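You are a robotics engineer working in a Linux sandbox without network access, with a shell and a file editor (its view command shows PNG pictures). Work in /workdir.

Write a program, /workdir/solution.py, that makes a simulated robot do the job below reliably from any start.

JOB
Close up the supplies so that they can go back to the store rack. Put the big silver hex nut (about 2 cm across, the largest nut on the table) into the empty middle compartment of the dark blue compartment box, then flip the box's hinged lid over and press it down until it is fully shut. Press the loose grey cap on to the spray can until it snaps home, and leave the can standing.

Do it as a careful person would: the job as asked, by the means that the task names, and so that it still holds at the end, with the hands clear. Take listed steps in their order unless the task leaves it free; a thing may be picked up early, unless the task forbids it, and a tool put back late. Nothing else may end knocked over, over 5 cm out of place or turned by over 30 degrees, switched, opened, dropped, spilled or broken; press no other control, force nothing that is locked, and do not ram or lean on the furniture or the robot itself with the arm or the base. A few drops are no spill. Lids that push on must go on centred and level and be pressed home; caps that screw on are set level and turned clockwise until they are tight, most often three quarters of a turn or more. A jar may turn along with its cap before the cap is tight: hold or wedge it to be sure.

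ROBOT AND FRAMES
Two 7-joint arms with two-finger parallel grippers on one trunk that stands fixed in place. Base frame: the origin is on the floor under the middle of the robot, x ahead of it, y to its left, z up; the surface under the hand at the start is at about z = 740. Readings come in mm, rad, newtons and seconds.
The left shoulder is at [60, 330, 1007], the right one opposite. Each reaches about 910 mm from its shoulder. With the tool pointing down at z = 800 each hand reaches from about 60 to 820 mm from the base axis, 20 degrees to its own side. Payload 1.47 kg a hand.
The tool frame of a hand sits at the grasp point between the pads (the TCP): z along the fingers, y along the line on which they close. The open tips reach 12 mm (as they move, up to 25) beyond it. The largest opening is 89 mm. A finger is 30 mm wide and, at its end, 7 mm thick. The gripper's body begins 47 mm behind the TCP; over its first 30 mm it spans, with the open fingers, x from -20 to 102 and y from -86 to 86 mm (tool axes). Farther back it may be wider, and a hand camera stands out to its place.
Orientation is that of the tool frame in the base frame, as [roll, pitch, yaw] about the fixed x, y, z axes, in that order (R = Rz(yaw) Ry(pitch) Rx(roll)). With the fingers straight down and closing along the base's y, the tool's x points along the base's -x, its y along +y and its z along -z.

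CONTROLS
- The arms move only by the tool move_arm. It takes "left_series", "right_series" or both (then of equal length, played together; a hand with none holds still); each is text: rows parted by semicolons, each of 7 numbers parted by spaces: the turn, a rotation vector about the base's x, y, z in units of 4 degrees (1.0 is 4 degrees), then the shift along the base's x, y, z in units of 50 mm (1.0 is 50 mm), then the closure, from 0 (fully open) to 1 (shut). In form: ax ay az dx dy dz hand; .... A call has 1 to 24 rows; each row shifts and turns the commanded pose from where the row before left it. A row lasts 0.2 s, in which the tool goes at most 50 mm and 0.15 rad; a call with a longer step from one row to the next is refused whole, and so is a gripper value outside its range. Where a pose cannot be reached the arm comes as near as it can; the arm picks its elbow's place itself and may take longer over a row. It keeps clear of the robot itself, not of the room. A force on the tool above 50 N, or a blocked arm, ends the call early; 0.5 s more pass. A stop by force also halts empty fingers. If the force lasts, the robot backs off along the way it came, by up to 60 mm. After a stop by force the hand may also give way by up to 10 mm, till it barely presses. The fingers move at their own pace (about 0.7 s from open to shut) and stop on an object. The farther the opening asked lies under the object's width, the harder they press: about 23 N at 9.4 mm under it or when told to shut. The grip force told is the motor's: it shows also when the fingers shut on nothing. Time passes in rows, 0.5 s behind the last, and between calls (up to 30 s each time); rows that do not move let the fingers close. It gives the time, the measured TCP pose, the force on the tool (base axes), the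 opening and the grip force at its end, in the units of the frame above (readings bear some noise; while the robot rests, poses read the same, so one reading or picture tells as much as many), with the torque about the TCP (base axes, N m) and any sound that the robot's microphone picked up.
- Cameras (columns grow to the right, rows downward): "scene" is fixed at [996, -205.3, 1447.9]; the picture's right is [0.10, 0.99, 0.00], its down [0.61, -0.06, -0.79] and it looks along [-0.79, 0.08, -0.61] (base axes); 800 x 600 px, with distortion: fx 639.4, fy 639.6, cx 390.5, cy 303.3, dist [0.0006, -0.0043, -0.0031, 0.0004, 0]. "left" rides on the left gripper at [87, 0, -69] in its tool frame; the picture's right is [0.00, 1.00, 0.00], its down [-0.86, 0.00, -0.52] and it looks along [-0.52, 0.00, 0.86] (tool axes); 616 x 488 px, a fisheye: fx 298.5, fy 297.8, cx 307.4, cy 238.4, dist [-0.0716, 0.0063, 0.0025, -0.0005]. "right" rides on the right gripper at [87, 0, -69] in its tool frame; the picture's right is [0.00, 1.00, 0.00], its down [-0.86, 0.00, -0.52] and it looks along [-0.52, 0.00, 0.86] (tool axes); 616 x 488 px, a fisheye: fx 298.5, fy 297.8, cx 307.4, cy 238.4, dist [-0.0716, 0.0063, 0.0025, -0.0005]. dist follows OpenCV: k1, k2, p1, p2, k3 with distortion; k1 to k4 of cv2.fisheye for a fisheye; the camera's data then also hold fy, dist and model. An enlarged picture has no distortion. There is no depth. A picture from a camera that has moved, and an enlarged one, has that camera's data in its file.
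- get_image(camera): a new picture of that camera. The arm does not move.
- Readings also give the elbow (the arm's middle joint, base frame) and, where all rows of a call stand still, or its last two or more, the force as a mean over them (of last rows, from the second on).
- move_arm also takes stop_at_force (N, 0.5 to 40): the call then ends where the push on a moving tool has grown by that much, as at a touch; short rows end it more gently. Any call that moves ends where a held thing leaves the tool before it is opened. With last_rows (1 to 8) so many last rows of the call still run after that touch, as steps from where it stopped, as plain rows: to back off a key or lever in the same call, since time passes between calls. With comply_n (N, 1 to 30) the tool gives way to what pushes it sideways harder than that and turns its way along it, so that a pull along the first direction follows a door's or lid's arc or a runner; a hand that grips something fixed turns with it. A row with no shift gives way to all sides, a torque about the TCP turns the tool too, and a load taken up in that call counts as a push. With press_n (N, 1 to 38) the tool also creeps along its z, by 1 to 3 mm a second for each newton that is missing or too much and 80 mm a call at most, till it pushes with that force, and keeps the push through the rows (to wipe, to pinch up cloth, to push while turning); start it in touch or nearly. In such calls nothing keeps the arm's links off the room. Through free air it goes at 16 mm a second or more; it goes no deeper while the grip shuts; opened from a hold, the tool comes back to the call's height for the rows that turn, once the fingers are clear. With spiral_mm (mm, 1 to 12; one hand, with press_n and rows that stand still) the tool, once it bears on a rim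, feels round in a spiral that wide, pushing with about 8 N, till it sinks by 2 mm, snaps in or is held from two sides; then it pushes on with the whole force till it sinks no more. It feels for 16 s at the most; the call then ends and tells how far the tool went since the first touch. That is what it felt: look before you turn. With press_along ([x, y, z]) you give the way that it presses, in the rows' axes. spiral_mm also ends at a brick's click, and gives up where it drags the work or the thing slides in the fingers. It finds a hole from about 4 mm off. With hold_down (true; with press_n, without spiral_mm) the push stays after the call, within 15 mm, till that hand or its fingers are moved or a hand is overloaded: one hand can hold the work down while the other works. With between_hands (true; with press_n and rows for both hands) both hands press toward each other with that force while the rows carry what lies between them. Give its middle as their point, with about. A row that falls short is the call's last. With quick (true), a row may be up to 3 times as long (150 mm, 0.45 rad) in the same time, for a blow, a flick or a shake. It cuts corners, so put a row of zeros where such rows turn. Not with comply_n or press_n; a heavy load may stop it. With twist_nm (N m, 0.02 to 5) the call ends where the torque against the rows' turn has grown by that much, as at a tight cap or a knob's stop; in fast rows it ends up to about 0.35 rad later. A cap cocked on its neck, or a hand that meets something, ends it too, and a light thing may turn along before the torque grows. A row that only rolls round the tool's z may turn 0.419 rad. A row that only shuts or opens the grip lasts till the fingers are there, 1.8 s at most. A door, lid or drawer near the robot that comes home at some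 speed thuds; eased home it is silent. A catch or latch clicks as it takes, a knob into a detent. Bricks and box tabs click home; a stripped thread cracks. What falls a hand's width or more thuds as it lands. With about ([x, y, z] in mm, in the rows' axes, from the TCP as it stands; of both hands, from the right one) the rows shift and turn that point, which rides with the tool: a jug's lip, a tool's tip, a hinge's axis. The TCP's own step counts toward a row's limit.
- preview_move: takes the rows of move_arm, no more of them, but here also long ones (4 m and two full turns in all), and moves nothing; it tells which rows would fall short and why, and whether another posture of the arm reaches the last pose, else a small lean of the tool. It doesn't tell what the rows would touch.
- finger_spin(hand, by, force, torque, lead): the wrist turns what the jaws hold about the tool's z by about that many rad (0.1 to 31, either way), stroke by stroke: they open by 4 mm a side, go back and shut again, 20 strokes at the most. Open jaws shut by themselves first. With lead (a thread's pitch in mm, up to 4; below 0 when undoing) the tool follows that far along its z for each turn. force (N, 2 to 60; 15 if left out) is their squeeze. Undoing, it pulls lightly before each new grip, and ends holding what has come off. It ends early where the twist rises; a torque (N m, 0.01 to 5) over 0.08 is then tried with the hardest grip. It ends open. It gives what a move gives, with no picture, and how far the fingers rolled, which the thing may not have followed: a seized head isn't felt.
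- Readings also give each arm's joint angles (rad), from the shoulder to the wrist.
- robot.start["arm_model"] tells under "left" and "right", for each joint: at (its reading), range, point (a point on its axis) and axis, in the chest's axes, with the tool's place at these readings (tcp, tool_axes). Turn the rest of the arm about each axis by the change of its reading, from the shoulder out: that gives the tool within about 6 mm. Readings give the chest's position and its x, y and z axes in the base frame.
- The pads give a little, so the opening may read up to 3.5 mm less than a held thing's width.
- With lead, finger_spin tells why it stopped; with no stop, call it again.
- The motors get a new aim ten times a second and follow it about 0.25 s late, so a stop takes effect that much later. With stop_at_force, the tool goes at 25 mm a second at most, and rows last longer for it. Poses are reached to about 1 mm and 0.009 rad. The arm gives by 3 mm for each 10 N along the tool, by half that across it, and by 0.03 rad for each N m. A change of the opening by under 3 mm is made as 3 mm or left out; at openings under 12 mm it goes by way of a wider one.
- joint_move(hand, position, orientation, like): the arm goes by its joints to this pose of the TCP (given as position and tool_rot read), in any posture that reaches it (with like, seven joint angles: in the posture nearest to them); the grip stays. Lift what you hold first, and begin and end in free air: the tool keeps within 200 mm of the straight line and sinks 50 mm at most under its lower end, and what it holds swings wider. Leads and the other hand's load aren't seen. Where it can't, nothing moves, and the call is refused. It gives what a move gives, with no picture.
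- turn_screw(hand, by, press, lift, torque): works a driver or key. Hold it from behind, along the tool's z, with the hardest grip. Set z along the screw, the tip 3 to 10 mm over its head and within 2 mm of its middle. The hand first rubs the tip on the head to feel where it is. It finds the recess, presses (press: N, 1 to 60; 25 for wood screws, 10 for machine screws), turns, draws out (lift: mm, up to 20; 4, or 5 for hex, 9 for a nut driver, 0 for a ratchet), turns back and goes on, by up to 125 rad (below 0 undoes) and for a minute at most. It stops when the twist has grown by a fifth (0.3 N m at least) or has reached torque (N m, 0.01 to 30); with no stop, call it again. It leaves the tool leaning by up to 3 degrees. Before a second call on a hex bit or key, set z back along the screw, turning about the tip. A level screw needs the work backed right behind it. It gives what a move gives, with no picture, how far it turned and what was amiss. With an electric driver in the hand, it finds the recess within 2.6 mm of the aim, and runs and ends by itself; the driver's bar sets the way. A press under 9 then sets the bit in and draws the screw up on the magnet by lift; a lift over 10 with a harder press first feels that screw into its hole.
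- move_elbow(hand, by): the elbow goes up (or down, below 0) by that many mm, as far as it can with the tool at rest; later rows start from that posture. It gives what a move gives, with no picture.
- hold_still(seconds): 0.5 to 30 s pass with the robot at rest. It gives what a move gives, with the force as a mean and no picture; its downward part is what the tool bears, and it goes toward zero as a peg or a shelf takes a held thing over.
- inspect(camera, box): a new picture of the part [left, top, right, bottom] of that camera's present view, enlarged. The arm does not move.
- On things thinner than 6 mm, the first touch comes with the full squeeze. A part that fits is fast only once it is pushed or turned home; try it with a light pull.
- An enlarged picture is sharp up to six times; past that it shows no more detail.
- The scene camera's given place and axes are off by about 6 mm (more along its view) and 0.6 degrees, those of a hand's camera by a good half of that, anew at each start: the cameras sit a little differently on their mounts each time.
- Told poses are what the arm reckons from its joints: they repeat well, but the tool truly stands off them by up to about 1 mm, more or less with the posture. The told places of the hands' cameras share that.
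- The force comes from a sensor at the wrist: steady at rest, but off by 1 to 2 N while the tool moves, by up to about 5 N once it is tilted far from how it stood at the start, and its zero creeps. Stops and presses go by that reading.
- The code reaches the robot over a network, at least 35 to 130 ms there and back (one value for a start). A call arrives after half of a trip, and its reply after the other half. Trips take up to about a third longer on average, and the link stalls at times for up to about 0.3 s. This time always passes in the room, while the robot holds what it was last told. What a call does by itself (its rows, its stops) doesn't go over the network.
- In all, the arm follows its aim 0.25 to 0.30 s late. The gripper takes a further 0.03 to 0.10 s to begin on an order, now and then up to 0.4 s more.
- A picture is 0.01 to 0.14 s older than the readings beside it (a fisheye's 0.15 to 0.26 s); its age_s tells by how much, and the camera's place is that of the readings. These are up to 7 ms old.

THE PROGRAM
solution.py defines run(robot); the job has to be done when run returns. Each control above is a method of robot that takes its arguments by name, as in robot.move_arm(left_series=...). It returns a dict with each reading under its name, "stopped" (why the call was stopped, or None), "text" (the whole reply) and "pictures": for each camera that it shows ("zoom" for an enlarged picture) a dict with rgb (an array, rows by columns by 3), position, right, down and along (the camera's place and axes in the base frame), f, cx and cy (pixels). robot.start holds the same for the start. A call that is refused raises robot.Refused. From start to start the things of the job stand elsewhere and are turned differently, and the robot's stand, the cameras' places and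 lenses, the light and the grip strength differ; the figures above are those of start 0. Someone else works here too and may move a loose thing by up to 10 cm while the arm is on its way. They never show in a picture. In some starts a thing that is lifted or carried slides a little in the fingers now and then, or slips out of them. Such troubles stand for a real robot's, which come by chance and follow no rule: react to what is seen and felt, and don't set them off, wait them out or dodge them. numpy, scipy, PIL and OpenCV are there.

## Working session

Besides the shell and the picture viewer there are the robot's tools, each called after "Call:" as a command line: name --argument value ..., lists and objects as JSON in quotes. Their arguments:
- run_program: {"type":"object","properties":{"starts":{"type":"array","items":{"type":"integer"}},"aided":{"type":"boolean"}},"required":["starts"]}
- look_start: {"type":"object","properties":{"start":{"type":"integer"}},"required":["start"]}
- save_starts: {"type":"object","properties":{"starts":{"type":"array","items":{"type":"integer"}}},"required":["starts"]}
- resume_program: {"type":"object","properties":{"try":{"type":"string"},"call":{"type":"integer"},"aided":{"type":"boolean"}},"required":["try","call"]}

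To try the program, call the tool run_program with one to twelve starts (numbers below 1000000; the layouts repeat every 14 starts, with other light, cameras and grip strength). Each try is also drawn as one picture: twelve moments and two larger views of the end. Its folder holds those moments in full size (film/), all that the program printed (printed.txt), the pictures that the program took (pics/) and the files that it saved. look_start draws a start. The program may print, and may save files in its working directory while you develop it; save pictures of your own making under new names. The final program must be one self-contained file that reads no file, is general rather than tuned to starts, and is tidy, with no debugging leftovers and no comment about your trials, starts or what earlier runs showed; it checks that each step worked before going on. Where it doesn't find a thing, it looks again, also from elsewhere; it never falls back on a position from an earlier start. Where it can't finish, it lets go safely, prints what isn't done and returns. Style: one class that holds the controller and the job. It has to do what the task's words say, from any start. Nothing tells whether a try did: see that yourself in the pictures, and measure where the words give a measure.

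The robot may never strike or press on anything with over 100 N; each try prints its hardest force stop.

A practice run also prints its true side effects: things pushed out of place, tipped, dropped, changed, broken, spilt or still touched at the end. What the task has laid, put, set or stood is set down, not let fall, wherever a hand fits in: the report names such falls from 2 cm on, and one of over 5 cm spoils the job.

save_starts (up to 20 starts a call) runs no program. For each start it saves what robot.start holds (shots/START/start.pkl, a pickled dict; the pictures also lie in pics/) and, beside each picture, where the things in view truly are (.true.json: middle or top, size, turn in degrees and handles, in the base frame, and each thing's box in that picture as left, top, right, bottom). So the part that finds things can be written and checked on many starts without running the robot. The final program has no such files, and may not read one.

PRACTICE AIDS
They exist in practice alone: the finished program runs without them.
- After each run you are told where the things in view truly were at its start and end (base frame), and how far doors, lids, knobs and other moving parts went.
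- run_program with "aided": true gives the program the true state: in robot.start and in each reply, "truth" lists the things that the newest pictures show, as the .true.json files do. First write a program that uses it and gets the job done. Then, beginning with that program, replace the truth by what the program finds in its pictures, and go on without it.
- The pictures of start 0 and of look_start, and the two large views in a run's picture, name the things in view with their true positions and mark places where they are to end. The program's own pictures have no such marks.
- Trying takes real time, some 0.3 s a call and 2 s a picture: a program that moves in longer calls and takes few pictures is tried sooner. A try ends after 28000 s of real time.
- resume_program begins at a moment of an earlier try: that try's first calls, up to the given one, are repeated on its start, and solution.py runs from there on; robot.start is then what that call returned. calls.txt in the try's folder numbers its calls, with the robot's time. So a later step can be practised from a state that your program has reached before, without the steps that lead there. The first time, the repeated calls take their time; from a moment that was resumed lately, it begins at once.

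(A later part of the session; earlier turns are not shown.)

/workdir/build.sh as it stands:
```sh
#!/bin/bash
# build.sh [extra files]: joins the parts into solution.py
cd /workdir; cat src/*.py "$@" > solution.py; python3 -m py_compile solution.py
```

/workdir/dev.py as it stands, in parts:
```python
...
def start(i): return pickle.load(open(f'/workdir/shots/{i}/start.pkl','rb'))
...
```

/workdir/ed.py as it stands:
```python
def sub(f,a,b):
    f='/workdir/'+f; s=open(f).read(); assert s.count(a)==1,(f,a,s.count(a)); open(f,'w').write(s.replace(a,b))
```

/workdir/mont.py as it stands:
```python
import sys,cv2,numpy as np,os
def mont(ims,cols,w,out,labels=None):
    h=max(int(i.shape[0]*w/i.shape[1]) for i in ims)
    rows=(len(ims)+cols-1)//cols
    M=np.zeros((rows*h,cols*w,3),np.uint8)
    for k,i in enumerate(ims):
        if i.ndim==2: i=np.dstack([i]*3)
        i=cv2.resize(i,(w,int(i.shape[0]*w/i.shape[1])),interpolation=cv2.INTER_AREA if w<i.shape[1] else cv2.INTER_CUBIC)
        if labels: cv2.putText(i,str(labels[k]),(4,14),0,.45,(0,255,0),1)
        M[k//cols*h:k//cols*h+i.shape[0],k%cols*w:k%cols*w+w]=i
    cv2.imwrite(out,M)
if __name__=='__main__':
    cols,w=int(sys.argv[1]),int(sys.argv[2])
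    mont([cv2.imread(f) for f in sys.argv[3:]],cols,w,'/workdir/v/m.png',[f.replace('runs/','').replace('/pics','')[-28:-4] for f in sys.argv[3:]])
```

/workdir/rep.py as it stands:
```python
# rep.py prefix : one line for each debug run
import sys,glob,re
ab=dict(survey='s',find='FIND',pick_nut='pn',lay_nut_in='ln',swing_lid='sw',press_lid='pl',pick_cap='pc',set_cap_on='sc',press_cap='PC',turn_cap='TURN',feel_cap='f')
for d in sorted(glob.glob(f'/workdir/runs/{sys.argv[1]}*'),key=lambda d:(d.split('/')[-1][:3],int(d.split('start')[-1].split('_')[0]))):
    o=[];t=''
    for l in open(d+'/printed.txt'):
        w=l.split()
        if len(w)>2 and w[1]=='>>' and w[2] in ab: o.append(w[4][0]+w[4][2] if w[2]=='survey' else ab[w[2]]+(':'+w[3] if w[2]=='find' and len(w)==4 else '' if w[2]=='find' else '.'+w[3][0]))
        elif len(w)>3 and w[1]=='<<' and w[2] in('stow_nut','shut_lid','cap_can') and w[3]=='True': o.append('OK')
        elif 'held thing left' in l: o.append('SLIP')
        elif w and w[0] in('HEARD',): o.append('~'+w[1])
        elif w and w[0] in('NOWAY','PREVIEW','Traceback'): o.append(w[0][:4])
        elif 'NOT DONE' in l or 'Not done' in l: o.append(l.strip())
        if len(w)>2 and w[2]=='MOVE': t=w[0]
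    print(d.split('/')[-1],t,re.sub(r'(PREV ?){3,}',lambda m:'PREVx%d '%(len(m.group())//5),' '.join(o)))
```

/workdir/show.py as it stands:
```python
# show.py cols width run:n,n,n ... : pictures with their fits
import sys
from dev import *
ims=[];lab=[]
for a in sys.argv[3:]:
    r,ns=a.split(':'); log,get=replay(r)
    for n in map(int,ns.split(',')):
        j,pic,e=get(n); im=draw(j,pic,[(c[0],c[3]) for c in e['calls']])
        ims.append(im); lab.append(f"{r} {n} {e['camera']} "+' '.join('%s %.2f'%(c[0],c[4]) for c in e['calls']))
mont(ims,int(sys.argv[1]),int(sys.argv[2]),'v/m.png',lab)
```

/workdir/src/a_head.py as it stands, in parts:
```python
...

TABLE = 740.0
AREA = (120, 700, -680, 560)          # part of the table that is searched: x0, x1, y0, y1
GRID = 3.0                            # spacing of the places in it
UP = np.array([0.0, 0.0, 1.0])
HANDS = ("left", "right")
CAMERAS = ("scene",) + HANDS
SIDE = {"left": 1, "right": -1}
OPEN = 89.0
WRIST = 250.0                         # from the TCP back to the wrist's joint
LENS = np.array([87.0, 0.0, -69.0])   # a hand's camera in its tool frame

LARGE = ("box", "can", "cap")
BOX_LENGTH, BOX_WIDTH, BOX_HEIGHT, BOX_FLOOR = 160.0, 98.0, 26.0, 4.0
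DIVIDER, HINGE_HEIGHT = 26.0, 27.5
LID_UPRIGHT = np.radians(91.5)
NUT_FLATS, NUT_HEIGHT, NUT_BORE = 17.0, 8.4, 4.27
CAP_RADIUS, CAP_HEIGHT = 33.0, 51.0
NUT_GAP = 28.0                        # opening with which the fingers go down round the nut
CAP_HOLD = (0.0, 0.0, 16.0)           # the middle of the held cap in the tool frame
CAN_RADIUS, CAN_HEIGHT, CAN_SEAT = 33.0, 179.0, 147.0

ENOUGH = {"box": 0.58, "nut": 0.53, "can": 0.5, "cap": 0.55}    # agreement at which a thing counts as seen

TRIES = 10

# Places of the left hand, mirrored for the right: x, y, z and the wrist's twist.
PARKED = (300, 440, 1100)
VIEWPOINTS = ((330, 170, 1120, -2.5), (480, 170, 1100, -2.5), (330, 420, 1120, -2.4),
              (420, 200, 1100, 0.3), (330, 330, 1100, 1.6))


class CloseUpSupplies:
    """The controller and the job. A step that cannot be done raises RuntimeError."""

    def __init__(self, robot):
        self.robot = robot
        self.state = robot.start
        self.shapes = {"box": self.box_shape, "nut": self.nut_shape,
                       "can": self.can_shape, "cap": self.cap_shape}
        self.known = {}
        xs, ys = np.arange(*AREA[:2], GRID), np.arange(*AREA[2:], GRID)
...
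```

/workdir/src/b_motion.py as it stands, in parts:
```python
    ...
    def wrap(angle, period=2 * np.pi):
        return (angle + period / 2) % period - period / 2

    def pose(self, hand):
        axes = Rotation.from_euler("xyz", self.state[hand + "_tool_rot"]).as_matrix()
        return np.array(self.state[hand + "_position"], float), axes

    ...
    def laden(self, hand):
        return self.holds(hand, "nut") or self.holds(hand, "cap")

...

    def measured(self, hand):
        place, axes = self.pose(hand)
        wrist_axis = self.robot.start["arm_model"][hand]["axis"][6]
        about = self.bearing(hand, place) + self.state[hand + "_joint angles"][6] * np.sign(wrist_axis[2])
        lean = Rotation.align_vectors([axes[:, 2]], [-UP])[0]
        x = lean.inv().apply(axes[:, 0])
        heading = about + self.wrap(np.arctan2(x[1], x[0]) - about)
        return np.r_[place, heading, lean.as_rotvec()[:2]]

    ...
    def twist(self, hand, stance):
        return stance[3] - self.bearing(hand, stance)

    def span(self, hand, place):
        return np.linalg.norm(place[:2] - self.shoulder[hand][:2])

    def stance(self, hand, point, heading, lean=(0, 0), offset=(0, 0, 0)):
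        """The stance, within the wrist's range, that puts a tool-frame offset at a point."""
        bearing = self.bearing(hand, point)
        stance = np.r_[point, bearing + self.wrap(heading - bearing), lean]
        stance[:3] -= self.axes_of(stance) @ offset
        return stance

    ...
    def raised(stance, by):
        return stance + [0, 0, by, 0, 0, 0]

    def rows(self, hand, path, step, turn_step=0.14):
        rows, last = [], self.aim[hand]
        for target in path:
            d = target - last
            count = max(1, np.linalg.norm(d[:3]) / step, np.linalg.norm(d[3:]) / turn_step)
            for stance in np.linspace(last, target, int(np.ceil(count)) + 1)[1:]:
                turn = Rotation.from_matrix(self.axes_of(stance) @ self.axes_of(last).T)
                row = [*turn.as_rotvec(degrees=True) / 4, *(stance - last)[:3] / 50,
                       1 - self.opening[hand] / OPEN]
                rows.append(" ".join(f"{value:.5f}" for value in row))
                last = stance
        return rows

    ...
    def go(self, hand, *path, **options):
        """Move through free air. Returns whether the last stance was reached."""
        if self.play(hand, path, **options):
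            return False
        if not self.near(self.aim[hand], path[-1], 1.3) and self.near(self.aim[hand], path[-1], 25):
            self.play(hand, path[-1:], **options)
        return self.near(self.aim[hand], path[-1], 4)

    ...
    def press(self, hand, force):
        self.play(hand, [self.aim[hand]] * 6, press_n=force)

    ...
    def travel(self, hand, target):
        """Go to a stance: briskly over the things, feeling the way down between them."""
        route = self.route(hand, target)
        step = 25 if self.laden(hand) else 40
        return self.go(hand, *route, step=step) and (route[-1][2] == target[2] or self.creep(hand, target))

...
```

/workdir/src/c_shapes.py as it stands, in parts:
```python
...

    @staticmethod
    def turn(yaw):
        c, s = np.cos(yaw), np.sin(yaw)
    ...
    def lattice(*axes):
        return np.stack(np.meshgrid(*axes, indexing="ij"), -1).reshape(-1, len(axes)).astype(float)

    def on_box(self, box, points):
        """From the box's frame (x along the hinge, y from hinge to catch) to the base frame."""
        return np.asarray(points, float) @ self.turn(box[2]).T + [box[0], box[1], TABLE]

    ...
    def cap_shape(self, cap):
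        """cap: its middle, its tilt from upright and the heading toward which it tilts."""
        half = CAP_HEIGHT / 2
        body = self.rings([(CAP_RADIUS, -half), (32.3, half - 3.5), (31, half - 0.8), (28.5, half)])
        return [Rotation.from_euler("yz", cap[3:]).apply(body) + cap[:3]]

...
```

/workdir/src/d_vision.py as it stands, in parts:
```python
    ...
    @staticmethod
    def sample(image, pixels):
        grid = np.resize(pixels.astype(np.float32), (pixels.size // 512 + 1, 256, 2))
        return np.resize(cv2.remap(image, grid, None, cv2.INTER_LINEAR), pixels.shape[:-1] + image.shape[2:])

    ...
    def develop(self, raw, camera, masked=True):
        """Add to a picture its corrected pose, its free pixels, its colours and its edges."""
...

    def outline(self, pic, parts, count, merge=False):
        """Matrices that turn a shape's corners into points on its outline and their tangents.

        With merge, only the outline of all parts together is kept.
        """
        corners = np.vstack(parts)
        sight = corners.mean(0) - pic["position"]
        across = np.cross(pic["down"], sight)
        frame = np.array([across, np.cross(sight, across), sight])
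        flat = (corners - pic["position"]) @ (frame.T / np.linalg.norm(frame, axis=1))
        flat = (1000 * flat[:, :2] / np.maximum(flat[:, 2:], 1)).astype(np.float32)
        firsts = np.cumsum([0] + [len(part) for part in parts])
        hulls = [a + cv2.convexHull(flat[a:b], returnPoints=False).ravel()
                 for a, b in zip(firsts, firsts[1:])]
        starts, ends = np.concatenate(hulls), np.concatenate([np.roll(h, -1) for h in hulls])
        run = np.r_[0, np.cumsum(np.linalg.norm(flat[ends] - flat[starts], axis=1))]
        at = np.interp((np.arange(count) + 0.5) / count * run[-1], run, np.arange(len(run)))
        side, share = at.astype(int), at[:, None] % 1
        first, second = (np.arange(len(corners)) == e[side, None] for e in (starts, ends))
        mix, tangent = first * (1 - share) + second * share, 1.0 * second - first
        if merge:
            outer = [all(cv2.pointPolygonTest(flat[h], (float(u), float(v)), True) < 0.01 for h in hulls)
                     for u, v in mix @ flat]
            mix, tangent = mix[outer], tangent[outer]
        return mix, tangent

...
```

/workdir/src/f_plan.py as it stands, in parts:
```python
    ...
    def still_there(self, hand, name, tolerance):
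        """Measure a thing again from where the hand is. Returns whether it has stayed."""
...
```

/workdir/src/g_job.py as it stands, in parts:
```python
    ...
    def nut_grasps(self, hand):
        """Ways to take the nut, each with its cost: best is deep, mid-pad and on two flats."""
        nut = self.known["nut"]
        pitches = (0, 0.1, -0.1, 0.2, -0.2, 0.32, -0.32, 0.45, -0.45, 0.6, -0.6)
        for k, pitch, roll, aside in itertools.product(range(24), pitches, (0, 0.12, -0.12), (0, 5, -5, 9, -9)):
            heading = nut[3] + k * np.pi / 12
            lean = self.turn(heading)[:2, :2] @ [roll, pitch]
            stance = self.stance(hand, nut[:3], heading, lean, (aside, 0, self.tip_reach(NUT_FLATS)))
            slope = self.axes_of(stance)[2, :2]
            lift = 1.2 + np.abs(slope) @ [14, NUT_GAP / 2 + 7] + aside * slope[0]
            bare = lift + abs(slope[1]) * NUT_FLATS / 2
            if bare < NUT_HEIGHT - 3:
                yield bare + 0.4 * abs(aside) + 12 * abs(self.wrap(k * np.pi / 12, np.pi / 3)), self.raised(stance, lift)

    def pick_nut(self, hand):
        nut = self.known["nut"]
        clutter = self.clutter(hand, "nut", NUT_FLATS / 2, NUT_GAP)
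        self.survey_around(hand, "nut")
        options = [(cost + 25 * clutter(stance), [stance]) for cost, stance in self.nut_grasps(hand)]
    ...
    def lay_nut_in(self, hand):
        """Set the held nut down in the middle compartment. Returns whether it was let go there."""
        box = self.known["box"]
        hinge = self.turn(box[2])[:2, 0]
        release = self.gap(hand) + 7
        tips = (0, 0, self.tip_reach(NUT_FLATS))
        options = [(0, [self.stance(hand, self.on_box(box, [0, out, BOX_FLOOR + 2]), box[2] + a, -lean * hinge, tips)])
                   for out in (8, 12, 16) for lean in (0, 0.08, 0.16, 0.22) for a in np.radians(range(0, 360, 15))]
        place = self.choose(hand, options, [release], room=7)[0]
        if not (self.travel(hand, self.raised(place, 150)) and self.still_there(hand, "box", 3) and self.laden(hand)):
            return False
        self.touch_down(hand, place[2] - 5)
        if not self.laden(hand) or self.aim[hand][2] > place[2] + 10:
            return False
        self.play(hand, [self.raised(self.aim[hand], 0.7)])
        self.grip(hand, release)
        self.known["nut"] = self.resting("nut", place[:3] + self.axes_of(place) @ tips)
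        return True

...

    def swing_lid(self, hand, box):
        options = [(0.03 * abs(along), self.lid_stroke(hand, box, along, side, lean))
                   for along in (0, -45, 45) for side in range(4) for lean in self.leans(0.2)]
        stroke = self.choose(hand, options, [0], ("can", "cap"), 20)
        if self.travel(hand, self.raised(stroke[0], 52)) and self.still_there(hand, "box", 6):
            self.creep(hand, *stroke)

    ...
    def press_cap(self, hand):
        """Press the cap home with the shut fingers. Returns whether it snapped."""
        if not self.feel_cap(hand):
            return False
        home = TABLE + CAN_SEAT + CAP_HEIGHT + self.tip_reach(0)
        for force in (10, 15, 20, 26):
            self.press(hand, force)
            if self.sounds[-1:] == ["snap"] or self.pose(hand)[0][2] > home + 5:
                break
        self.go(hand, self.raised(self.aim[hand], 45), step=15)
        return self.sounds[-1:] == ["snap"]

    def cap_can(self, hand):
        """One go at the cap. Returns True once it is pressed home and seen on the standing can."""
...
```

```bash
cd /workdir && python3 - <<'E'
from ed import sub
A,B,C,D,E_,F,G=['src/'+n for n in ('a_head.py','b_motion.py','c_shapes.py','d_vision.py','e_find.py','f_plan.py','g_job.py')]
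s=open(A).read()
head=s[:s.index('TABLE = 740.0')]
s=head+'''TABLE = 740.0
AREA = (120, 700, -680, 560)          # part of the table that is searched: x0, x1, y0, y1
GRID = 3.0                            # spacing of the places in it
UP = np.array([0.0, 0.0, 1.0])

HANDS = ("left", "right")
CAMERAS = ("scene",) + HANDS
SIDE = {"left": 1, "right": -1}
OPEN = 89.0
WRIST = 250.0                         # from the TCP back to the wrist's joint
LENS = np.array([87.0, 0.0, -69.0])   # a hand's camera in its tool frame

# Places of the left hand, mirrored for the right: x, y, z and, for a viewpoint, the wrist's twist.
PARKED = (300, 440, 1100)
VIEWPOINTS = ((330, 170, 1120, -2.5), (480, 170, 1100, -2.5), (330, 420, 1120, -2.4),
              (420, 200, 1100, 0.3), (330, 330, 1100, 1.6))

LARGE = ("box", "can", "cap")
BOX_LENGTH, BOX_WIDTH, BOX_HEIGHT, BOX_FLOOR = 160.0, 98.0, 26.0, 4.0
DIVIDER = 26.0                        # from the box's middle to each of its two dividers
HINGE_HEIGHT = 27.5
LID_UPRIGHT = np.radians(91.5)
NUT_FLATS, NUT_HEIGHT, NUT_BORE = 17.0, 8.4, 4.27
NUT_GAP = 28.0                        # opening with which the fingers go down round the nut
CAP_RADIUS, CAP_HEIGHT = 33.0, 51.0
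CAP_HOLD = (0.0, 0.0, 16.0)           # the middle of the held cap in the tool frame
CAN_RADIUS, CAN_HEIGHT, CAN_SEAT = 33.0, 179.0, 147.0

# Agreement between outline and picture at which a thing counts as seen.
ENOUGH = {"box": 0.58, "nut": 0.53, "can": 0.5, "cap": 0.55}
TRIES = 10                            # attempts at each step of the job


class CloseUpSupplies:
    """The controller and the job. A step that cannot be done raises RuntimeError."""

    def __init__(self, robot):
        self.robot = robot
        self.state = robot.start
        self.shoulder = {hand: np.add(self.state["chest position"], arm["point"][0])
                         for hand, arm in robot.start["arm_model"].items()}
        self.aim = {hand: self.measured(hand) for hand in HANDS}
        self.opening = {hand: OPEN for hand in HANDS}
        self.settled = True
        self.sounds = []

        self.taken_at = {}                             # for each hand, the stance of its last grasp
        self.shunned = {hand: [] for hand in HANDS}    # grasps that came to nothing
        self.tare = 0.0                                # upward force on the empty hand
        self.nut_laid = False
        self.cap_stood = None                          # where the cap stood when it was first taken
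        self.held_cap = self.cap_shape([*CAP_HOLD, 0, 0])[0]

        self.shapes = {"box": self.box_shape, "nut": self.nut_shape, "can": self.can_shape, "cap": self.cap_shape}
        self.known = {}                                # the pose in which each thing was last seen
        self.fresh = set()                             # things that were seen in the present attempt
        xs, ys = np.arange(*AREA[:2], GRID), np.arange(*AREA[2:], GRID)
        self.places = self.lattice(xs, ys, [TABLE]).reshape(len(xs), len(ys), 3)
        self.ground = np.zeros((len(xs), len(ys)))     # above 0 where a place looks like bare table
        self.table_tint = {}
        self.mount = {hand: np.zeros(6) for hand in HANDS}
        self.first_view = {camera: self.develop(raw, camera) for camera, raw in robot.start["pictures"].items()}

'''
open(A,'w').write(s)
sub(B,'''    def rows(self, hand, path, step, turn_step=0.14):
''','''    def rows(self, hand, path, step, turn_step=0.145):
        """The rows that lead through some stances, none longer than the given steps."""
''')
sub(B,'np.linalg.norm(d[3:]) / turn_step','np.abs(d[3:]).sum() / turn_step')
sub(B,'''    def measured(self, hand):
''','''    def measured(self, hand):
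        """The stance that the readings give."""
''')
sub(B,'''    def span(self, hand, place):
''','''    def span(self, hand, place):
        """How far a place is from a hand's shoulder, seen from above."""
''')
sub(D,'''    def outline(self, pic, parts, count, merge=False):''','''    @staticmethod
    def outline(pic, parts, count, merge=False):''')
sub(D,'''    def sample(image, pixels):
''','''    def sample(image, pixels):
        """An image's values at any array of pixel positions; 0 outside of it."""
''')
sub(G,'''            bare = lift + abs(slope[1]) * NUT_FLATS / 2
            if bare < NUT_HEIGHT - 3:
                yield bare + 0.4 * abs(aside) + 12 * abs(self.wrap(k * np.pi / 12, np.pi / 3)), self.raised(stance, lift)

    def pick_nut(self, hand):
''','''            bare = lift + abs(slope[1]) * NUT_FLATS / 2
            askew = abs(self.wrap(heading - nut[3], np.pi / 3))
            if bare < NUT_HEIGHT - 3:
                yield bare + 0.4 * abs(aside) + 12 * askew, self.raised(stance, lift)

    def pick_nut(self, hand):
        """Take the nut, unless it has moved or the fingers catch the box's wall with it."""
''')
sub(G,'''        if not (self.travel(hand, self.raised(place, 150)) and self.still_there(hand, "box", 3) and self.laden(hand)):
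            return False
''','''        above = self.raised(place, 150)
        if not (self.travel(hand, above) and self.still_there(hand, "box", 3) and self.laden(hand)):
            return False
''')
sub(G,'''    def swing_lid(self, hand, box):
''','''    def swing_lid(self, hand, box):
        """Push the open lid over from behind."""
''')
sub(G,'''            self.press(hand, force)
            if self.sounds[-1:] == ["snap"] or self.pose(hand)[0][2] > home + 5:
                break
        self.go(hand, self.raised(self.aim[hand], 45), step=15)
        return self.sounds[-1:] == ["snap"]
''','''            self.press(hand, force)
            snapped, cocked = self.sounds[-1:] == ["snap"], self.pose(hand)[0][2] > home + 5
            if cocked or (snapped and force > 10):
                break
        self.go(hand, self.raised(self.aim[hand], 45), step=15)
        return snapped
''')
E
./build.sh; awk 'length>118{print FILENAME": "FNR": "length}' src/*.py; grep -n -B2 "# -------" solution.py | cut -c1-110; wc solution.py
```

```text
src/g_job.py: 68: 119
79-        self.first_view = {camera: self.develop(raw, camera) for camera, raw in robot.start["pictures"].ite
80-
81:    # ------------------------------------------------------------------ motion
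--
231-            if not self.near(self.aim[hand], target, 10):
232-                self.travel(hand, target)
233:    # ------------------------------------------------------------------ shapes
--
329-        return parts
330-
331:    # ---------------------------------------------------------------- pictures
--
448-        return dict(moved, position=pic["position"] + axes @ mount[:3])
449-
450:    # ----------------------------------------------------------- outline fitting
--
543-        return guess + change * spread
544-
545:    # ------------------------------------------------------------ finding things
--
727-        return mount, np.mean(clear & (np.abs(offset) < 0.7))
728-
729:    # ---------------------------------------------------------------- planning
--
866-        turned = name == "box" and abs(now[2] - before[2]) > tolerance / 60
867-        return np.linalg.norm(now[:2] - before[:2]) < tolerance and not turned
868:    # ----------------------------------------------------------------- grasping
--
897-            self.grip(hand, OPEN if self.holds(hand, "cap") else NUT_GAP)
898-
899:    # ------------------------------------------------------------------ the nut
--
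962-        return False
963-
964:    # ------------------------------------------------------------------ the lid
--
1003-        return box[3] < 0.3 and self.press_lid(hand, box) and abs(self.survey(hand, "box")[3]) < 0.1
1004-
1005:    # ------------------------------------------------------------------ the cap
--
1140-        return False
1141-
1142:    # ------------------------------------------------------------------ the job
 1187  7446 62879 solution.py
```

```bash
cd /workdir && python3 - <<'E'
from ed import sub
import re,glob
G='src/g_job.py'
sub(G,'''        options = [(0, [self.stance(hand, self.on_box(box, [0, out, BOX_FLOOR + 2]), box[2] + a, -lean * hinge, tips)])
                   for out in (8, 12, 16) for lean in (0, 0.08, 0.16, 0.22) for a in np.radians(range(0, 360, 15))]
''','''        spots = self.on_box(box, [[0, out, BOX_FLOOR + 2] for out in (8, 12, 16)])
        options = [(0, [self.stance(hand, spot, box[2] + a, -lean * hinge, tips)])
                   for spot in spots for lean in (0, 0.08, 0.16, 0.22) for a in np.radians(range(0, 360, 15))]
''')
for f in sorted(glob.glob('src/*.py')):
    s=open(f).read()
    s=re.sub(r'    # -+ ([a-z ]+)\n',lambda m:'    # '+'-'*(72-len(m.group(1)))+' '+m.group(1)+'\n',s)
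    s=s.rstrip('\n')+('\n' if 'g_job' in f else '\n\n')
    open(f,'w').write(s)
E
cat > x_fake.py <<'E'

_rng = np.random.default_rng()
def _faked(n, name):
    f = getattr(_Dbg, n); done = []
    def g(self, hand, *a, **k):
        if not done:
            done.append(1); ang = _rng.uniform(0, 6.28); r = _rng.uniform(40, 100)
            p = self.known[name].copy(); p[:2] += r * np.array([np.cos(ang), np.sin(ang)]); self.known[name] = p
            print('FAKE', name, r, ang)
            if n == 'swing_lid': a = (p,)
        return f(self, hand, *a, **k)
    setattr(_Dbg, n, g)
_faked('lay_nut_in', 'box'); _faked('swing_lid', 'box'); _faked('pick_cap', 'cap'); _faked('set_cap_on', 'can')
E
./build.sh dbg.py x_fake.py
```

```text
(no output)
```

Call:
run_program --starts '[36,37,38,39]' --aided true

```text
start 36: the program ran to its end; ended at 237 s after 221 calls; force stops 0; side effects: none; picture: runs/018_start36/film.png
truly, at the start (base frame, mm): nut middle [492.0, -67.0, 744.0], turned -79.0 degrees; parts organiser top [303.0, -441.0, 743.0], turned -85.0 degrees; organiser lid middle [253.0, -445.0, 818.0], turned to 91.8 degrees (shut 0.0, open 92.0); spray can middle [335.0, -109.0, 829.0], turned -145.0 degrees; terminal block middle [338.0, -482.0, 750.0], turned -75.0 degrees; terminal block middle [321.0, -494.0, 750.0], turned -92.0 degrees; terminal block middle [307.0, -484.0, 750.0], turned -106.0 degrees; terminal block middle [291.0, -502.0, 750.0], turned -98.0 degrees; terminal block middle [273.0, -492.0, 750.0], turned -94.0 degrees; parts organiser middle [303.0, -441.0, 753.0], turned -85.0 degrees; terminal block middle [318.0, -395.0, 750.0], turned -87.0 degrees; terminal block middle [293.0, -406.0, 748.0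], turned -86.0 degrees; terminal block middle [333.0, -378.0, 750.0], turned -61.0 degrees; terminal block middle [300.0, -384.0, 750.0], turned -75.0 degrees; terminal block middle [272.0, -383.0, 748.0], turned -115.0 degrees; plastic offcut middle [538.0, -429.0, 746.0], turned 151.0 degrees
truly, at the end (base frame, mm): parts organiser top [304.0, -441.0, 743.0], turned -85.0 degrees; organiser lid middle [304.0, -441.0, 768.0], turned to -0.0 degrees (shut 0.0, open 92.0); spray can middle [335.0, -109.0, 829.0], turned -145.0 degrees; parts organiser middle [304.0, -441.0, 753.0], turned -85.0 degrees; lid middle [335.0, -109.0, 913.0], turned -135.0 degrees; rotary tool switch middle [555.0, 452.0, 786.0], slid to 0.0 (shut 0.0, open 8.0); rotary tool middle [555.0, 448.0, 761.0], turned -86.0 degrees; plastic offcut middle [538.0, -429.0, 746.0], turned 151.0 degrees; wire offcut middle [532.0, 360.0, 741.0], turned -36.0 degrees; sanding drum middle [562.0, 353.0, 761.0], turned to 0.0 degrees (shut 0.0, open 360.0); wire offcut middle [537.0, -569.0, 741.0], turned -8.0 degrees
truly, parts that move: organiser lid turns from 0 (shut) to 92 (open) degrees: 91.8 at the start, -0 to 91.8 on the way, -0 at the end; rotary tool switch slides from 0 (shut) to 8 (open) mm: 0 at the start, 0 to 0 on the way, 0 at the end; glue gun switch slides from 0 (shut) to 8 (open) mm: 0 at the start, 0 to 0 on the way, 0 at the end; glue gun trigger slides from 0 (shut) to 8 (open) mm: -0 at the start, -0 to -0 on the way, -0 at the end; sanding drum turns from 0 (shut) to 360 (open) degrees: 0 at the start, 0 to 0 on the way, 0 at the end; tape lock slides from 0 (shut) to 6 (open) mm: 0 at the start, 0 to 0 on the way, 0 at the end

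start 37: the program ran to its end; ended at 271 s after 245 calls; force stops 0; side effects: none; picture: runs/018_start37/film.png
truly, at the start (base frame, mm): nut middle [393.0, -277.0, 744.0], turned 164.0 degrees; parts organiser top [358.0, -206.0, 743.0], turned -168.0 degrees; organiser lid middle [348.0, -157.0, 818.0], turned to 91.8 degrees (shut 0.0, open 92.0); spray can middle [457.0, 43.0, 829.0], turned -124.0 degrees; lid middle [430.0, 180.0, 766.0], turned -90.0 degrees; terminal block middle [406.0, -215.0, 750.0], turned -170.0 degrees; terminal block middle [322.0, -246.0, 750.0], turned -158.0 degrees; terminal block middle [425.0, -228.0, 750.0], turned -143.0 degrees; parts organiser middle [358.0, -206.0, 753.0], turned -168.0 degrees; terminal block middle [307.0, -231.0, 750.0], turned -175.0 degrees; terminal block middle [414.0, -196.0, 750.0], turned -158.0 degrees; terminal block middle [316.0, -215.0, 750.0], turned 171.0 degrees; terminal block middle [392.0, -192.0, 748.0], turned -169.0 degrees; terminal block middle [296.0, -202.0, 750.0], turned 179.0 degrees; terminal block middle [411.0, -168.0, 748.0], turned 163.0 degrees; terminal block middle [304.0, -183.0, 750.0], turned -177.0 degrees
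truly, at the end (base frame, mm): parts organiser top [359.0, -205.0, 743.0], turned -168.0 degrees; organiser lid middle [360.0, -206.0, 768.0], turned to -0.0 degrees (shut 0.0, open 92.0); spray can middle [457.0, 43.0, 829.0], turned -124.0 degrees; rotary tool switch middle [555.0, 452.0, 786.0], slid to 0.0 (shut 0.0, open 8.0); rotary tool middle [555.0, 448.0, 761.0], turned -86.0 degrees; parts organiser middle [359.0, -205.0, 753.0], turned -168.0 degrees; plastic offcut middle [538.0, -429.0, 746.0], turned 151.0 degrees; sanding drum middle [562.0, 353.0, 761.0], turned to 0.0 degrees (shut 0.0, open 360.0); wire offcut middle [537.0, -569.0, 741.0], turned -8.0 degrees
truly, parts that move: organiser lid turns from 0 (shut) to 92 (open) degrees: 91.8 at the start, -0 to 91.8 on the way, -0 at the end; rotary tool switch slides from 0 (shut) to 8 (open) mm: 0 at the start, 0 to 0 on the way, 0 at the end; glue gun switch slides from 0 (shut) to 8 (open) mm: 0 at the start, 0 to 0 on the way, 0 at the end; glue gun trigger slides from 0 (shut) to 8 (open) mm: -0 at the start, -0 to -0 on the way, -0 at the end; tape lock slides from 0 (shut) to 6 (open) mm: 0 at the start, 0 to 0 on the way, 0 at the end; sanding drum turns from 0 (shut) to 360 (open) degrees: 0 at the start, 0 to 0 on the way, 0 at the end

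start 38: the program ran to its end; ended at 259 s after 243 calls; force stops 0; side effects: none; picture: runs/018_start38/film.png
truly, at the start (base frame, mm): nut middle [334.0, -104.0, 744.0], turned 153.0 degrees; parts organiser top [352.0, -215.0, 743.0], turned 49.0 degrees; organiser lid middle [390.0, -248.0, 818.0], turned to 91.8 degrees (shut 0.0, open 92.0); spray can middle [330.0, 8.0, 829.0], turned 139.0 degrees; terminal block middle [332.0, -277.0, 748.0], turned 19.0 degrees; lid middle [380.0, 230.0, 766.0], turned -90.0 degrees; terminal block middle [313.0, -257.0, 750.0], turned 59.0 degrees; terminal block middle [334.0, -247.0, 748.0], turned 48.0 degrees; terminal block middle [308.0, -237.0, 750.0], turned 47.0 degrees; parts organiser middle [352.0, -215.0, 753.0], turned 49.0 degrees; terminal block middle [285.0, -237.0, 750.0], turned 73.0 degrees; terminal block middle [409.0, -202.0, 750.0], turned 40.0 degrees; terminal block middle [380.0, -183.0, 750.0], turned 28.0 degrees; plastic offcut middle [488.0, -379.0, 746.0], turned 151.0 degrees; terminal block middle [404.0, -181.0, 750.0], turned 36.0 degrees; terminal block middle [378.0, -165.0, 750.0], turned 42.0 degrees
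truly, at the end (base frame, mm): parts organiser top [353.0, -215.0, 743.0], turned 49.0 degrees; organiser lid middle [352.0, -214.0, 768.0], turned to -0.0 degrees (shut 0.0, open 92.0); spray can middle [330.0, 8.0, 829.0], turned 139.0 degrees; rotary tool switch middle [505.0, 502.0, 786.0], slid to 0.0 (shut 0.0, open 8.0); sanding drum middle [512.0, 403.0, 761.0], turned to 0.0 degrees (shut 0.0, open 360.0); rotary tool middle [505.0, 498.0, 761.0], turned -86.0 degrees; wire offcut middle [482.0, 410.0, 741.0], turned -36.0 degrees; plastic offcut middle [488.0, -379.0, 746.0], turned 151.0 degrees; wire offcut middle [487.0, -519.0, 741.0], turned -8.0 degrees; sensor mount plate middle [525.0, -460.0, 746.0], turned -96.0 degrees; parts organiser middle [353.0, -215.0, 753.0], turned 49.0 degrees; marker pen middle [500.0, 295.0, 749.0], turned -20.0 degrees; wire offcut middle [512.0, -550.0, 741.0], turned -32.0 degrees; plastic offcut middle [545.0, 336.0, 746.0], turned 84.0 degrees; wire offcut middle [484.0, -633.0, 741.0], turned 78.0 degrees
truly, parts that move: organiser lid turns from 0 (shut) to 92 (open) degrees: 91.8 at the start, -0 to 91.8 on the way, -0 at the end; rotary tool switch slides from 0 (shut) to 8 (open) mm: 0 at the start, 0 to 0 on the way, 0 at the end; sanding drum turns from 0 (shut) to 360 (open) degrees: 0 at the start, 0 to 0 on the way, 0 at the end; glue gun switch slides from 0 (shut) to 8 (open) mm: 0 at the start, 0 to 0 on the way, 0 at the end; glue gun trigger slides from 0 (shut) to 8 (open) mm: -0 at the start, -0 to -0 on the way, -0 at the end; tape lock slides from 0 (shut) to 6 (open) mm: 0 at the start, 0 to 0 on the way, 0 at the end

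start 39: the program ran to its end; ended at 247 s after 224 calls; force stops 0; side effects: none; picture: runs/018_start39/film.png
truly, at the start (base frame, mm): nut middle [317.0, 106.0, 744.0], turned -140.0 degrees; parts organiser top [390.0, -457.0, 743.0], turned 56.0 degrees; organiser lid middle [431.0, -486.0, 818.0], turned to 91.8 degrees (shut 0.0, open 92.0); spray can middle [430.0, 122.0, 829.0], turned -177.0 degrees; terminal block middle [438.0, -417.0, 750.0], turned 43.0 degrees; terminal block middle [414.0, -422.0, 750.0], turned 34.0 degrees; terminal block middle [445.0, -437.0, 750.0], turned 47.0 degrees; terminal block middle [409.0, -404.0, 750.0], turned 49.0 degrees; terminal block middle [389.0, -403.0, 750.0], turned 66.0 degrees; parts organiser middle [390.0, -457.0, 753.0], turned 56.0 degrees; terminal block middle [376.0, -491.0, 748.0], turned 54.0 degrees; terminal block middle [349.0, -484.0, 750.0], turned 53.0 degrees; terminal block middle [356.0, -503.0, 750.0], turned 65.0 degrees; terminal block middle [377.0, -521.0, 748.0], turned 26.0 degrees; terminal block middle [326.0, -487.0, 750.0], turned 80.0 degrees; lid middle [480.0, 230.0, 766.0], turned -90.0 degrees
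truly, at the end (base frame, mm): parts organiser top [393.0, -459.0, 743.0], turned 55.0 degrees; organiser lid middle [392.0, -458.0, 768.0], turned to -0.0 degrees (shut 0.0, open 92.0); spray can middle [430.0, 122.0, 829.0], turned -177.0 degrees; parts organiser middle [393.0, -459.0, 753.0], turned 55.0 degrees; lid middle [430.0, 122.0, 913.0], turned -89.0 degrees; rotary tool switch middle [605.0, 502.0, 786.0], slid to 0.0 (shut 0.0, open 8.0)
truly, parts that move: organiser lid turns from 0 (shut) to 92 (open) degrees: 91.8 at the start, -0 to 91.8 on the way, -0 at the end; rotary tool switch slides from 0 (shut) to 8 (open) mm: 0 at the start, 0 to 0 on the way, 0 at the end; sanding drum turns from 0 (shut) to 360 (open) degrees: 0 at the start, 0 to 0 on the way, 0 at the end; glue gun trigger slides from 0 (shut) to 8 (open) mm: -0 at the start, -0 to -0 on the way, -0 at the end; tape lock slides from 0 (shut) to 6 (open) mm: 0 at the start, 0 to 0 on the way, 0 at the end
```

```bash
cd /workdir && python3 rep.py 018; for d in runs/018_*; do echo $d; grep -E "LOC .* nut" $d/printed.txt | tail -1 | sed 's/  */ /g' | cut -c1-160;  grep -E "LOC .* cap" $d/printed.txt | tail -1 | sed 's/  */ /g'| cut -c1-160; grep -c STOP $d/printed.txt; done; grep -h "LOC" runs/01[78]_*/printed.txt | awk '{for(i=1;i<=NF;i++) if($i=="score") s=$(i+1); print $5, s, ($0 ~ /TRUE None/ ? "none":"true")}' | python3 -c "
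import sys,collections
d=collections.defaultdict(list)
for l in sys.stdin:
    n,s,t=l.split(); d[n,t].append(float(s))
for k,v in sorted(d.items()): v.sort(); print(k,len(v),v[:14],v[-3:])"
```

```text
018_start36 237.1 FIND bx nt pn.r ln.r bx FIND:box ln.r bx nt OK bx sw.r bx bx bx sw.r bx pl.r ~thud bx OK cn cp pc.l cp FIND:cap cn cp pc.l sc.l cn FIND:can sc.l PC.l f.l ~snap OK
018_start37 270.8 FIND bx cn nt pn.r ln.r bx FIND:box ln.r bx cn nt OK bx cn sw.r bx FIND:box bx bx sw.r bx pl.r ~thud bx OK cn cp pc.l cp FIND:cap cn cp pc.l sc.l cn FIND:can sc.l ~snap PC.l f.l OK
018_start38 258.5 FIND bx cn nt pn.r ln.r bx FIND:box ln.r bx cn nt OK bx cn sw.r bx FIND:box bx bx cn sw.r bx pl.r ~thud bx OK cn cp pc.l cp FIND:cap cn cp pc.l sc.l cn FIND:can sc.l PC.l f.l ~snap OK
018_start39 247.2 FIND bx nt pn.r ln.r bx FIND:box ln.r bx nt OK bx sw.r bx FIND:box bx bx sw.r bx pl.r bx OK cn cp pc.l cp FIND:cap cn cp pc.l sc.l cn FIND:can sc.l PC.l f.l ~snap OK
runs/018_start36
 89.6 LOC 30 right nut r 30 [ 308.46 -438.47 744. 0.62] score 0.78 TRUE (310.0, -439.0, 748.0, -1.48, 0)
232.6 LOC 68 left cap r 12 [ 335.46 -108.81 912.5 0. 0.02] score 0.84 TRUE (335.0, -109.0, 913.0, -2.36, 0)
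4
runs/018_start37
 96.5 LOC 29 right nut r 30 [ 360.1 -211.16 744. 0.22] score 0.95 TRUE (360.0, -212.0, 748.0, 1.26, 0)
266.8 LOC 76 left cap r 12 [457.79 42.47 912.5 0. -0.03] score 0.59 TRUE (457.0, 42.0, 914.0, -2.09, 0)
4
runs/018_start38
 97.0 LOC 30 right nut r 30 [ 343.34 -210.99 744. -0.2 ] score 0.88 TRUE (344.0, -210.0, 748.0, 0.86, 0)
255.0 LOC 73 left cap r 12 [330.22 8.33 912.5 0. 0.02] score 0.87 TRUE (330.0, 8.0, 913.0, -2.09, 0)
4
runs/018_start39
 96.2 LOC 32 right nut r 30 [ 383.01 -453.19 744. 0.95] score 0.87 TRUE (383.0, -453.0, 748.0, 1.99, 0)
244.4 LOC 73 left cap r 12 [429.52 122.11 912.5 0. 0.01] score 0.87 TRUE (430.0, 122.0, 913.0, -1.55, 0)
4
('box', 'none') 4 [0.77, 0.83, 0.85, 0.89] [0.83, 0.85, 0.89]
('box', 'true') 153 [0.0, 0.07, 0.09, 0.12, 0.13, 0.16, 0.22, 0.34, 0.34, 0.39, 0.41, 0.43, 0.44, 0.5] [0.95, 0.96, 0.98]
('can', 'true') 87 [-0.02, 0.02, 0.03, 0.05, 0.07, 0.08, 0.11, 0.18, 0.59, 0.59, 0.62, 0.63, 0.64, 0.64] [0.9, 0.92, 0.94]
('cap', 'none') 2 [0.61, 0.86] [0.61, 0.86]
('cap', 'true') 102 [0.0, 0.01, 0.01, 0.03, 0.03, 0.04, 0.04, 0.08, 0.18, 0.19, 0.55, 0.58, 0.59, 0.6] [0.97, 0.97, 0.97]
('nut', 'true') 84 [0.02, 0.03, 0.03, 0.04, 0.04, 0.04, 0.09, 0.32, 0.33, 0.35, 0.4, 0.41, 0.43, 0.71] [0.94, 0.94, 0.95]
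```

```bash
cd /workdir && grep "LOC .* cap " runs/01[478]_*/printed.txt | sed 's/  */ /g; s/runs.//; s/.printed.txt//' | awk '{for(i=1;i<=NF;i++) if($i=="score") s=$(i+1); if (s>0.3 && s<0.69) print}' | cut -c1-150
```

```text
014_start11:151.0 LOC 31 left cap r 12 [479.22 231. 765.5 0. 0. ] score 0.68 sz -0.009 TRUE (480.0, 230.0, 766.0, -1.57, 0)
014_start11:187.4 LOC 37 left cap r 20 [430.19 124.22 912.5 0. 0. ] score 0.67 sz 0.000 TRUE (431.0, 123.0, 914.0, -1.85, 0)
014_start17:164.4 LOC 34 left cap r 20 [501.2 -29.31 912.5 0. 0. ] score 0.60 sz -0.002 TRUE (501.0, -30.0, 914.0, -1.83, 0)
014_start17:174.5 LOC 35 left cap r 20 [501.13 -29.23 912.5 0. 0. ] score 0.59 sz -0.002 TRUE (501.0, -30.0, 914.0, -1.83, 0)
014_start21:257.4 LOC 54 left cap r 20 [396.8 80.2 912.5 0. 0. ] score 0.65 sz -0.004 TRUE (396.0, 80.0, 913.0, -1.83, 0)
014_start27: 10.3 LOC 12 right cap r 30 [377.66 231.66 765.5 0. 0. ] score 0.61 sz -0.014 TRUE None
014_start27:140.6 LOC 31 left cap r 12 [380.6 230.5 765.5 0. 0. ] score 0.68 sz -0.002 TRUE (380.0, 230.0, 766.0, -1.57, 0)
014_start27:165.2 LOC 36 scene cap r 20 [244.64 141.79 912.5 0. 0. ] score 0.38 sz -0.019 TRUE (230.0, 148.0, 914.0, -2.09, 0)
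014_start27:185.3 LOC 48 left cap r 30 [708.47 180.61 765.5 0. 0. ] score 0.37 sz 0.030 TRUE (230.0, 148.0, 914.0, -2.09, 0)
014_start27:185.3 LOC 50 right cap r 30 [707.1 175.31 765.5 0. 0. ] score 0.36 sz 0.005 TRUE (230.0, 148.0, 914.0, -2.09, 0)
014_start27:240.0 LOC 83 right cap r 30 [227.43 492.42 765.5 0. 0. ] score 0.34 sz 0.009 TRUE (230.0, 148.0, 914.0, -2.09, 0)
014_start27:260.5 LOC 91 right cap r 30 [705.6 174.02 765.5 0. 0. ] score 0.36 sz 0.019 TRUE (230.0, 148.0, 914.0, -2.09, 0)
014_start27:260.5 LOC 93 left cap r 30 [709.17 180.67 765.5 0. 0. ] score 0.38 sz 0.031 TRUE (230.0, 148.0, 914.0, -2.09, 0)
014_start27:268.9 LOC 98 right cap r 30 [708.81 173.62 765.5 0. 0. ] score 0.36 sz 0.023 TRUE (230.0, 148.0, 914.0, -2.09, 0)
014_start27:268.9 LOC 100 left cap r 30 [714.34 180.48 765.5 0. 0. ] score 0.39 sz 0.006 TRUE (230.0, 148.0, 914.0, -2.09, 0)
014_start27:338.4 LOC 131 right cap r 30 [706.84 175.78 765.5 0. 0. ] score 0.35 sz 0.003 TRUE (230.0, 148.0, 914.0, -2.09, 0)
014_start27:338.4 LOC 133 left cap r 30 [708.75 180.71 765.5 0. 0. ] score 0.36 sz 0.030 TRUE (230.0, 148.0, 914.0, -2.09, 0)
017_start27: 10.4 LOC 12 right cap r 30 [377.86 229.58 765.5 0. 0.21] score 0.61 TRUE None
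017_start30:158.9 LOC 34 left cap r 12 [307.08 152.32 912.5 0. 0.04] score 0.68 TRUE (306.0, 152.0, 914.0, -2.09, 0)
017_start31:205.1 LOC 47 left cap r 12 [501.18 -29.74 912.5 0. 0.04] score 0.66 TRUE (501.0, -30.0, 914.0, -1.83, 0)
017_start31:215.7 LOC 48 left cap r 12 [501.23 -29.46 912.5 0. 0.04] score 0.65 TRUE (501.0, -30.0, 914.0, -1.83, 0)
018_start37:190.5 LOC 53 right cap r 30 [431.32 189.96 765.5 0. 0.12] score 0.55 TRUE (430.0, 180.0, 766.0, -1.57, 0)
018_start37:190.5 LOC 56 left cap r 30 [429.59 179.62 765.5 0. -0. ] score 0.68 TRUE (430.0, 180.0, 766.0, -1.57, 0)
018_start37:254.7 LOC 75 left cap r 12 [457.6 42.46 912.5 0. -0.01] score 0.63 TRUE (457.0, 43.0, 914.0, -2.09, 0)
018_start37:266.8 LOC 76 left cap r 12 [457.79 42.47 912.5 0. -0.03] score 0.59 TRUE (457.0, 42.0, 914.0, -2.09, 0)
018_start39: 25.3 LOC 20 right cap r 30 [481.15 230.82 765.5 0. -0.12] score 0.60 TRUE (480.0, 230.0, 766.0, -1.57, 0)
018_start39:172.8 LOC 54 left cap r 30 [479.5 229.73 765.5 0. -0. ] score 0.58 TRUE (480.0, 230.0, 766.0, -1.57, 0)
```

```bash
cd /workdir && ./build.sh && python3 show.py 3 400 018_start37:75,76 017_start31:48 017_start30:34 018_start39:54 017_start27:36
```

```text
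(no output)
```

View /workdir/v/m.png

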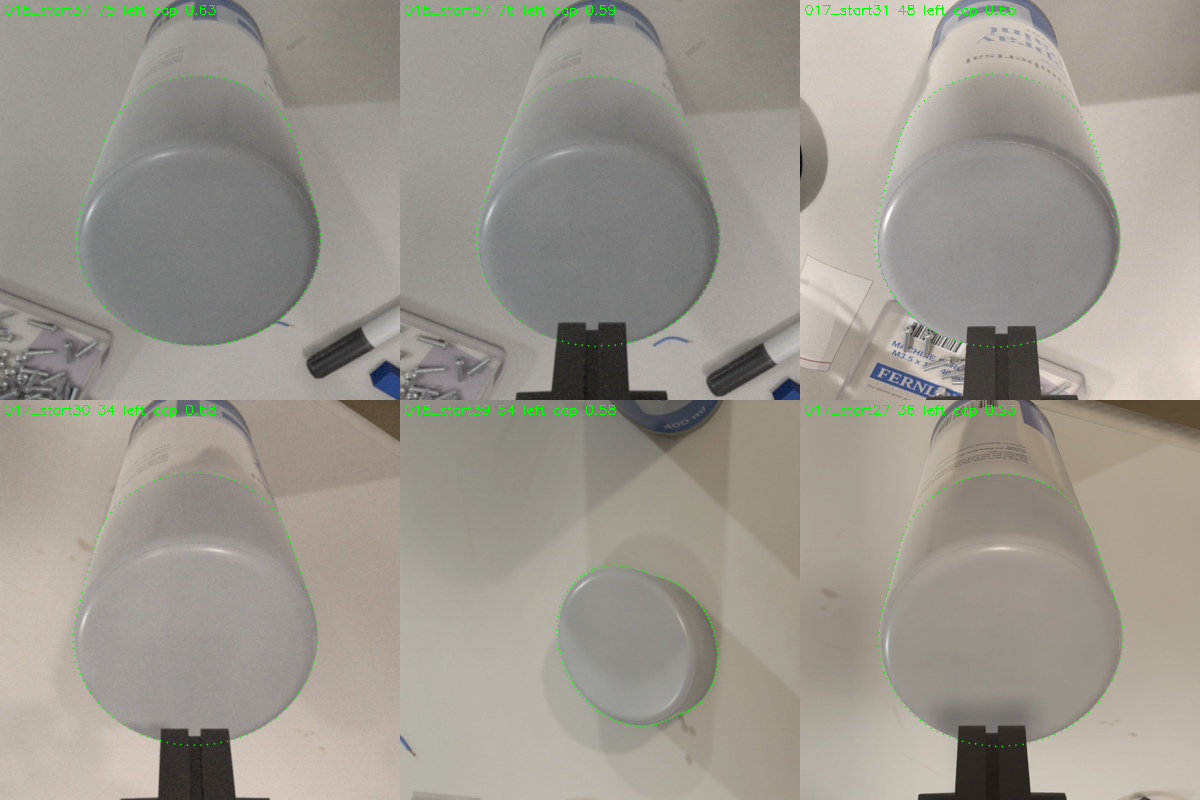

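```bash
cd /workdir && grep "LOC .* cap .*912.5" runs/01[56]_*/printed.txt | sed 's/  */ /g; s/runs.//; s/.printed.txt//' | cut -c1-140; cat dev.py | head -60
```

```text
016_start10: 44.5 LOC 18 left cap r 12 [331.87 8.9 912.5 0. -0.38] score 0.17 TRUE None
016_start10:178.7 LOC 40 left cap r 12 [331.4 8.24 912.5 0. -0.02] score 0.79 TRUE (330.0, 8.0, 914.0, -1.57, 0)
016_start10:191.4 LOC 41 left cap r 12 [330.74 8.59 912.5 0. -0.01] score 0.78 TRUE (330.0, 8.0, 913.0, -1.57, 0)
016_start3: 47.3 LOC 18 left cap r 12 [501.82 -30.22 912.5 0. 0.12] score 0.27 TRUE None
016_start3: 94.4 LOC 26 left cap r 12 [500.3 -30.34 912.5 0. -0.05] score 0.68 TRUE (501.0, -30.0, 914.0, -2.15, 0)
016_start3:105.0 LOC 27 left cap r 12 [500.61 -30.51 912.5 0. 0. ] score 0.67 TRUE (501.0, -30.0, 914.0, -2.15, 0)
016_start8: 44.3 LOC 18 left cap r 12 [ 336.34 -106.56 912.5 0. -0.04] score 0.29 TRUE None
016_start9: 45.5 LOC 17 left cap r 12 [458.05 43.63 912.5 0. 0.38] score 0.30 TRUE (461.0, 315.0, 773.0, -2.93, 90)
016_start9:144.5 LOC 34 left cap r 12 [456.69 43.98 912.5 0. -0. ] score 0.81 TRUE (457.0, 43.0, 914.0, 2.32, 0)
016_start9:156.8 LOC 35 left cap r 12 [456.74 43.59 912.5 0. 0.02] score 0.77 TRUE (457.0, 43.0, 913.0, 2.32, 0)
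import glob,pickle,json,numpy as np,cv2,time
from mont import mont
def source(): return ''.join(open(f).read() for f in sorted(glob.glob('/workdir/src/*.py')))
exec(source())
C=CloseUpSupplies
from scipy.spatial.transform import Rotation
class Off(C):
    def __init__(s,st):
        s.state=st; s.mount={h:np.zeros(6) for h in HANDS}; s.table_tint={}; s.known={}
        s.shapes={n:getattr(s,n.replace(' ','_')+'_shape') for n in('box','nut','can','cap')}; s.opening={h:OPEN for h in HANDS}
        s.shoulder={'left':np.array([60,330,1007.]),'right':np.array([60,-330,1007.])}; s.held_cap=s.cap_shape([0,0,16,0,0])[0]; s.laid=set()
        xs, ys = np.arange(*AREA[:2], 3), np.arange(*AREA[2:], 3); s.places=s.lattice(xs, ys, [TABLE]).reshape(len(xs), len(ys), 3); s.ground=np.zeros(s.places.shape[:2])
    def pose(s,h): return np.array(s.state[h+'_position']),Rotation.from_euler('xyz',s.state[h+'_tool_rot']).as_matrix()
    def gap(s,h): return s.state[h+'_finger_gap']
def start(i): return pickle.load(open(f'/workdir/shots/{i}/start.pkl','rb'))
_T={}
def truth(i):
    i%=14
    if i in _T: return _T[i]
    T={}
    for k in range(i,80,14):
        for c in ['scene','left','right']:
            for x in json.load(open(f'/workdir/shots/{k}/pics/000_{c}.true.json'))['things']:
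                if 'centre' not in x: continue
                p=x['centre']
                if x['name']=='nut': T['nut']=np.array([p[0],p[1],740,np.radians(x['yaw'])])
                if x['name']=='spray can': T['can']=np.array(p[:2])
                if x['name']=='lid': T['cap']=np.array([p[0],p[1],765.5,0,0])
                if x['name']=='parts organiser': T['box']=np.array([p[0],p[1],np.radians(x['yaw']),np.radians(91.8)])
    T.setdefault('cap',np.r_[[(380,230),(430,280),(430,280),(430,230),(430,280),(480,230),(480,230),(380,230),(430,180),(430,180),(380,230),(480,230),(380,230),(380,230)][i],765.5,0,0])
    _T[i]=T; return T
def draw(j,pic,items,im=None,col=(0,255,0),n=120):
    if im is None: im=(255*(pic['rgb'][...,::-1]/255.)**.7).astype(np.uint8).copy()
    for name,pose in items:
        parts=j.shapes[name](pose) if isinstance(name,str) else name(pose)
        mix,_=j.outline(pic,parts,n,name=='box')
        for u,v in j.project(pic,mix@np.vstack(parts)): cv2.circle(im,(int(round(u)),int(round(v))),1,col,-1)
    return im
def replay(run):
    """list of (job, pic, entry) builders for a debug run"""
    run=sorted(glob.glob(f'/workdir/runs/{run}*'))[0]
    log=pickle.load(open(run+'/log.pkl','rb'))
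    files=sorted(glob.glob(run+'/pics/*.png'))
    files=[f for f in files]
    first={f.split('_')[-1][:-4]:f for f in files if '/000_' in f}
    rest=[f for f in files if '/000_' not in f]
    fs=[first[e['camera']] for e in log[:3]]+rest
    def get(n,mount=None):
        e=log[n]; j=Off(e['state']); j.mount=dict(e['mount']); j.table_tint=dict(e['tint']); j.known=dict(e['known'])
        j.held_cap=e.get('held',j.held_cap); j.opening=e.get('opening',j.opening)
        if mount is not None: j.mount[e['camera']]=mount
        raw=dict(e['raw'],rgb=cv2.imread(fs[n])[...,::-1].copy())
        pic=j.develop(raw,e['camera'],e.get('masked',True)); pic['file']=fs[n]
        return j,pic,e
    return log,get
```

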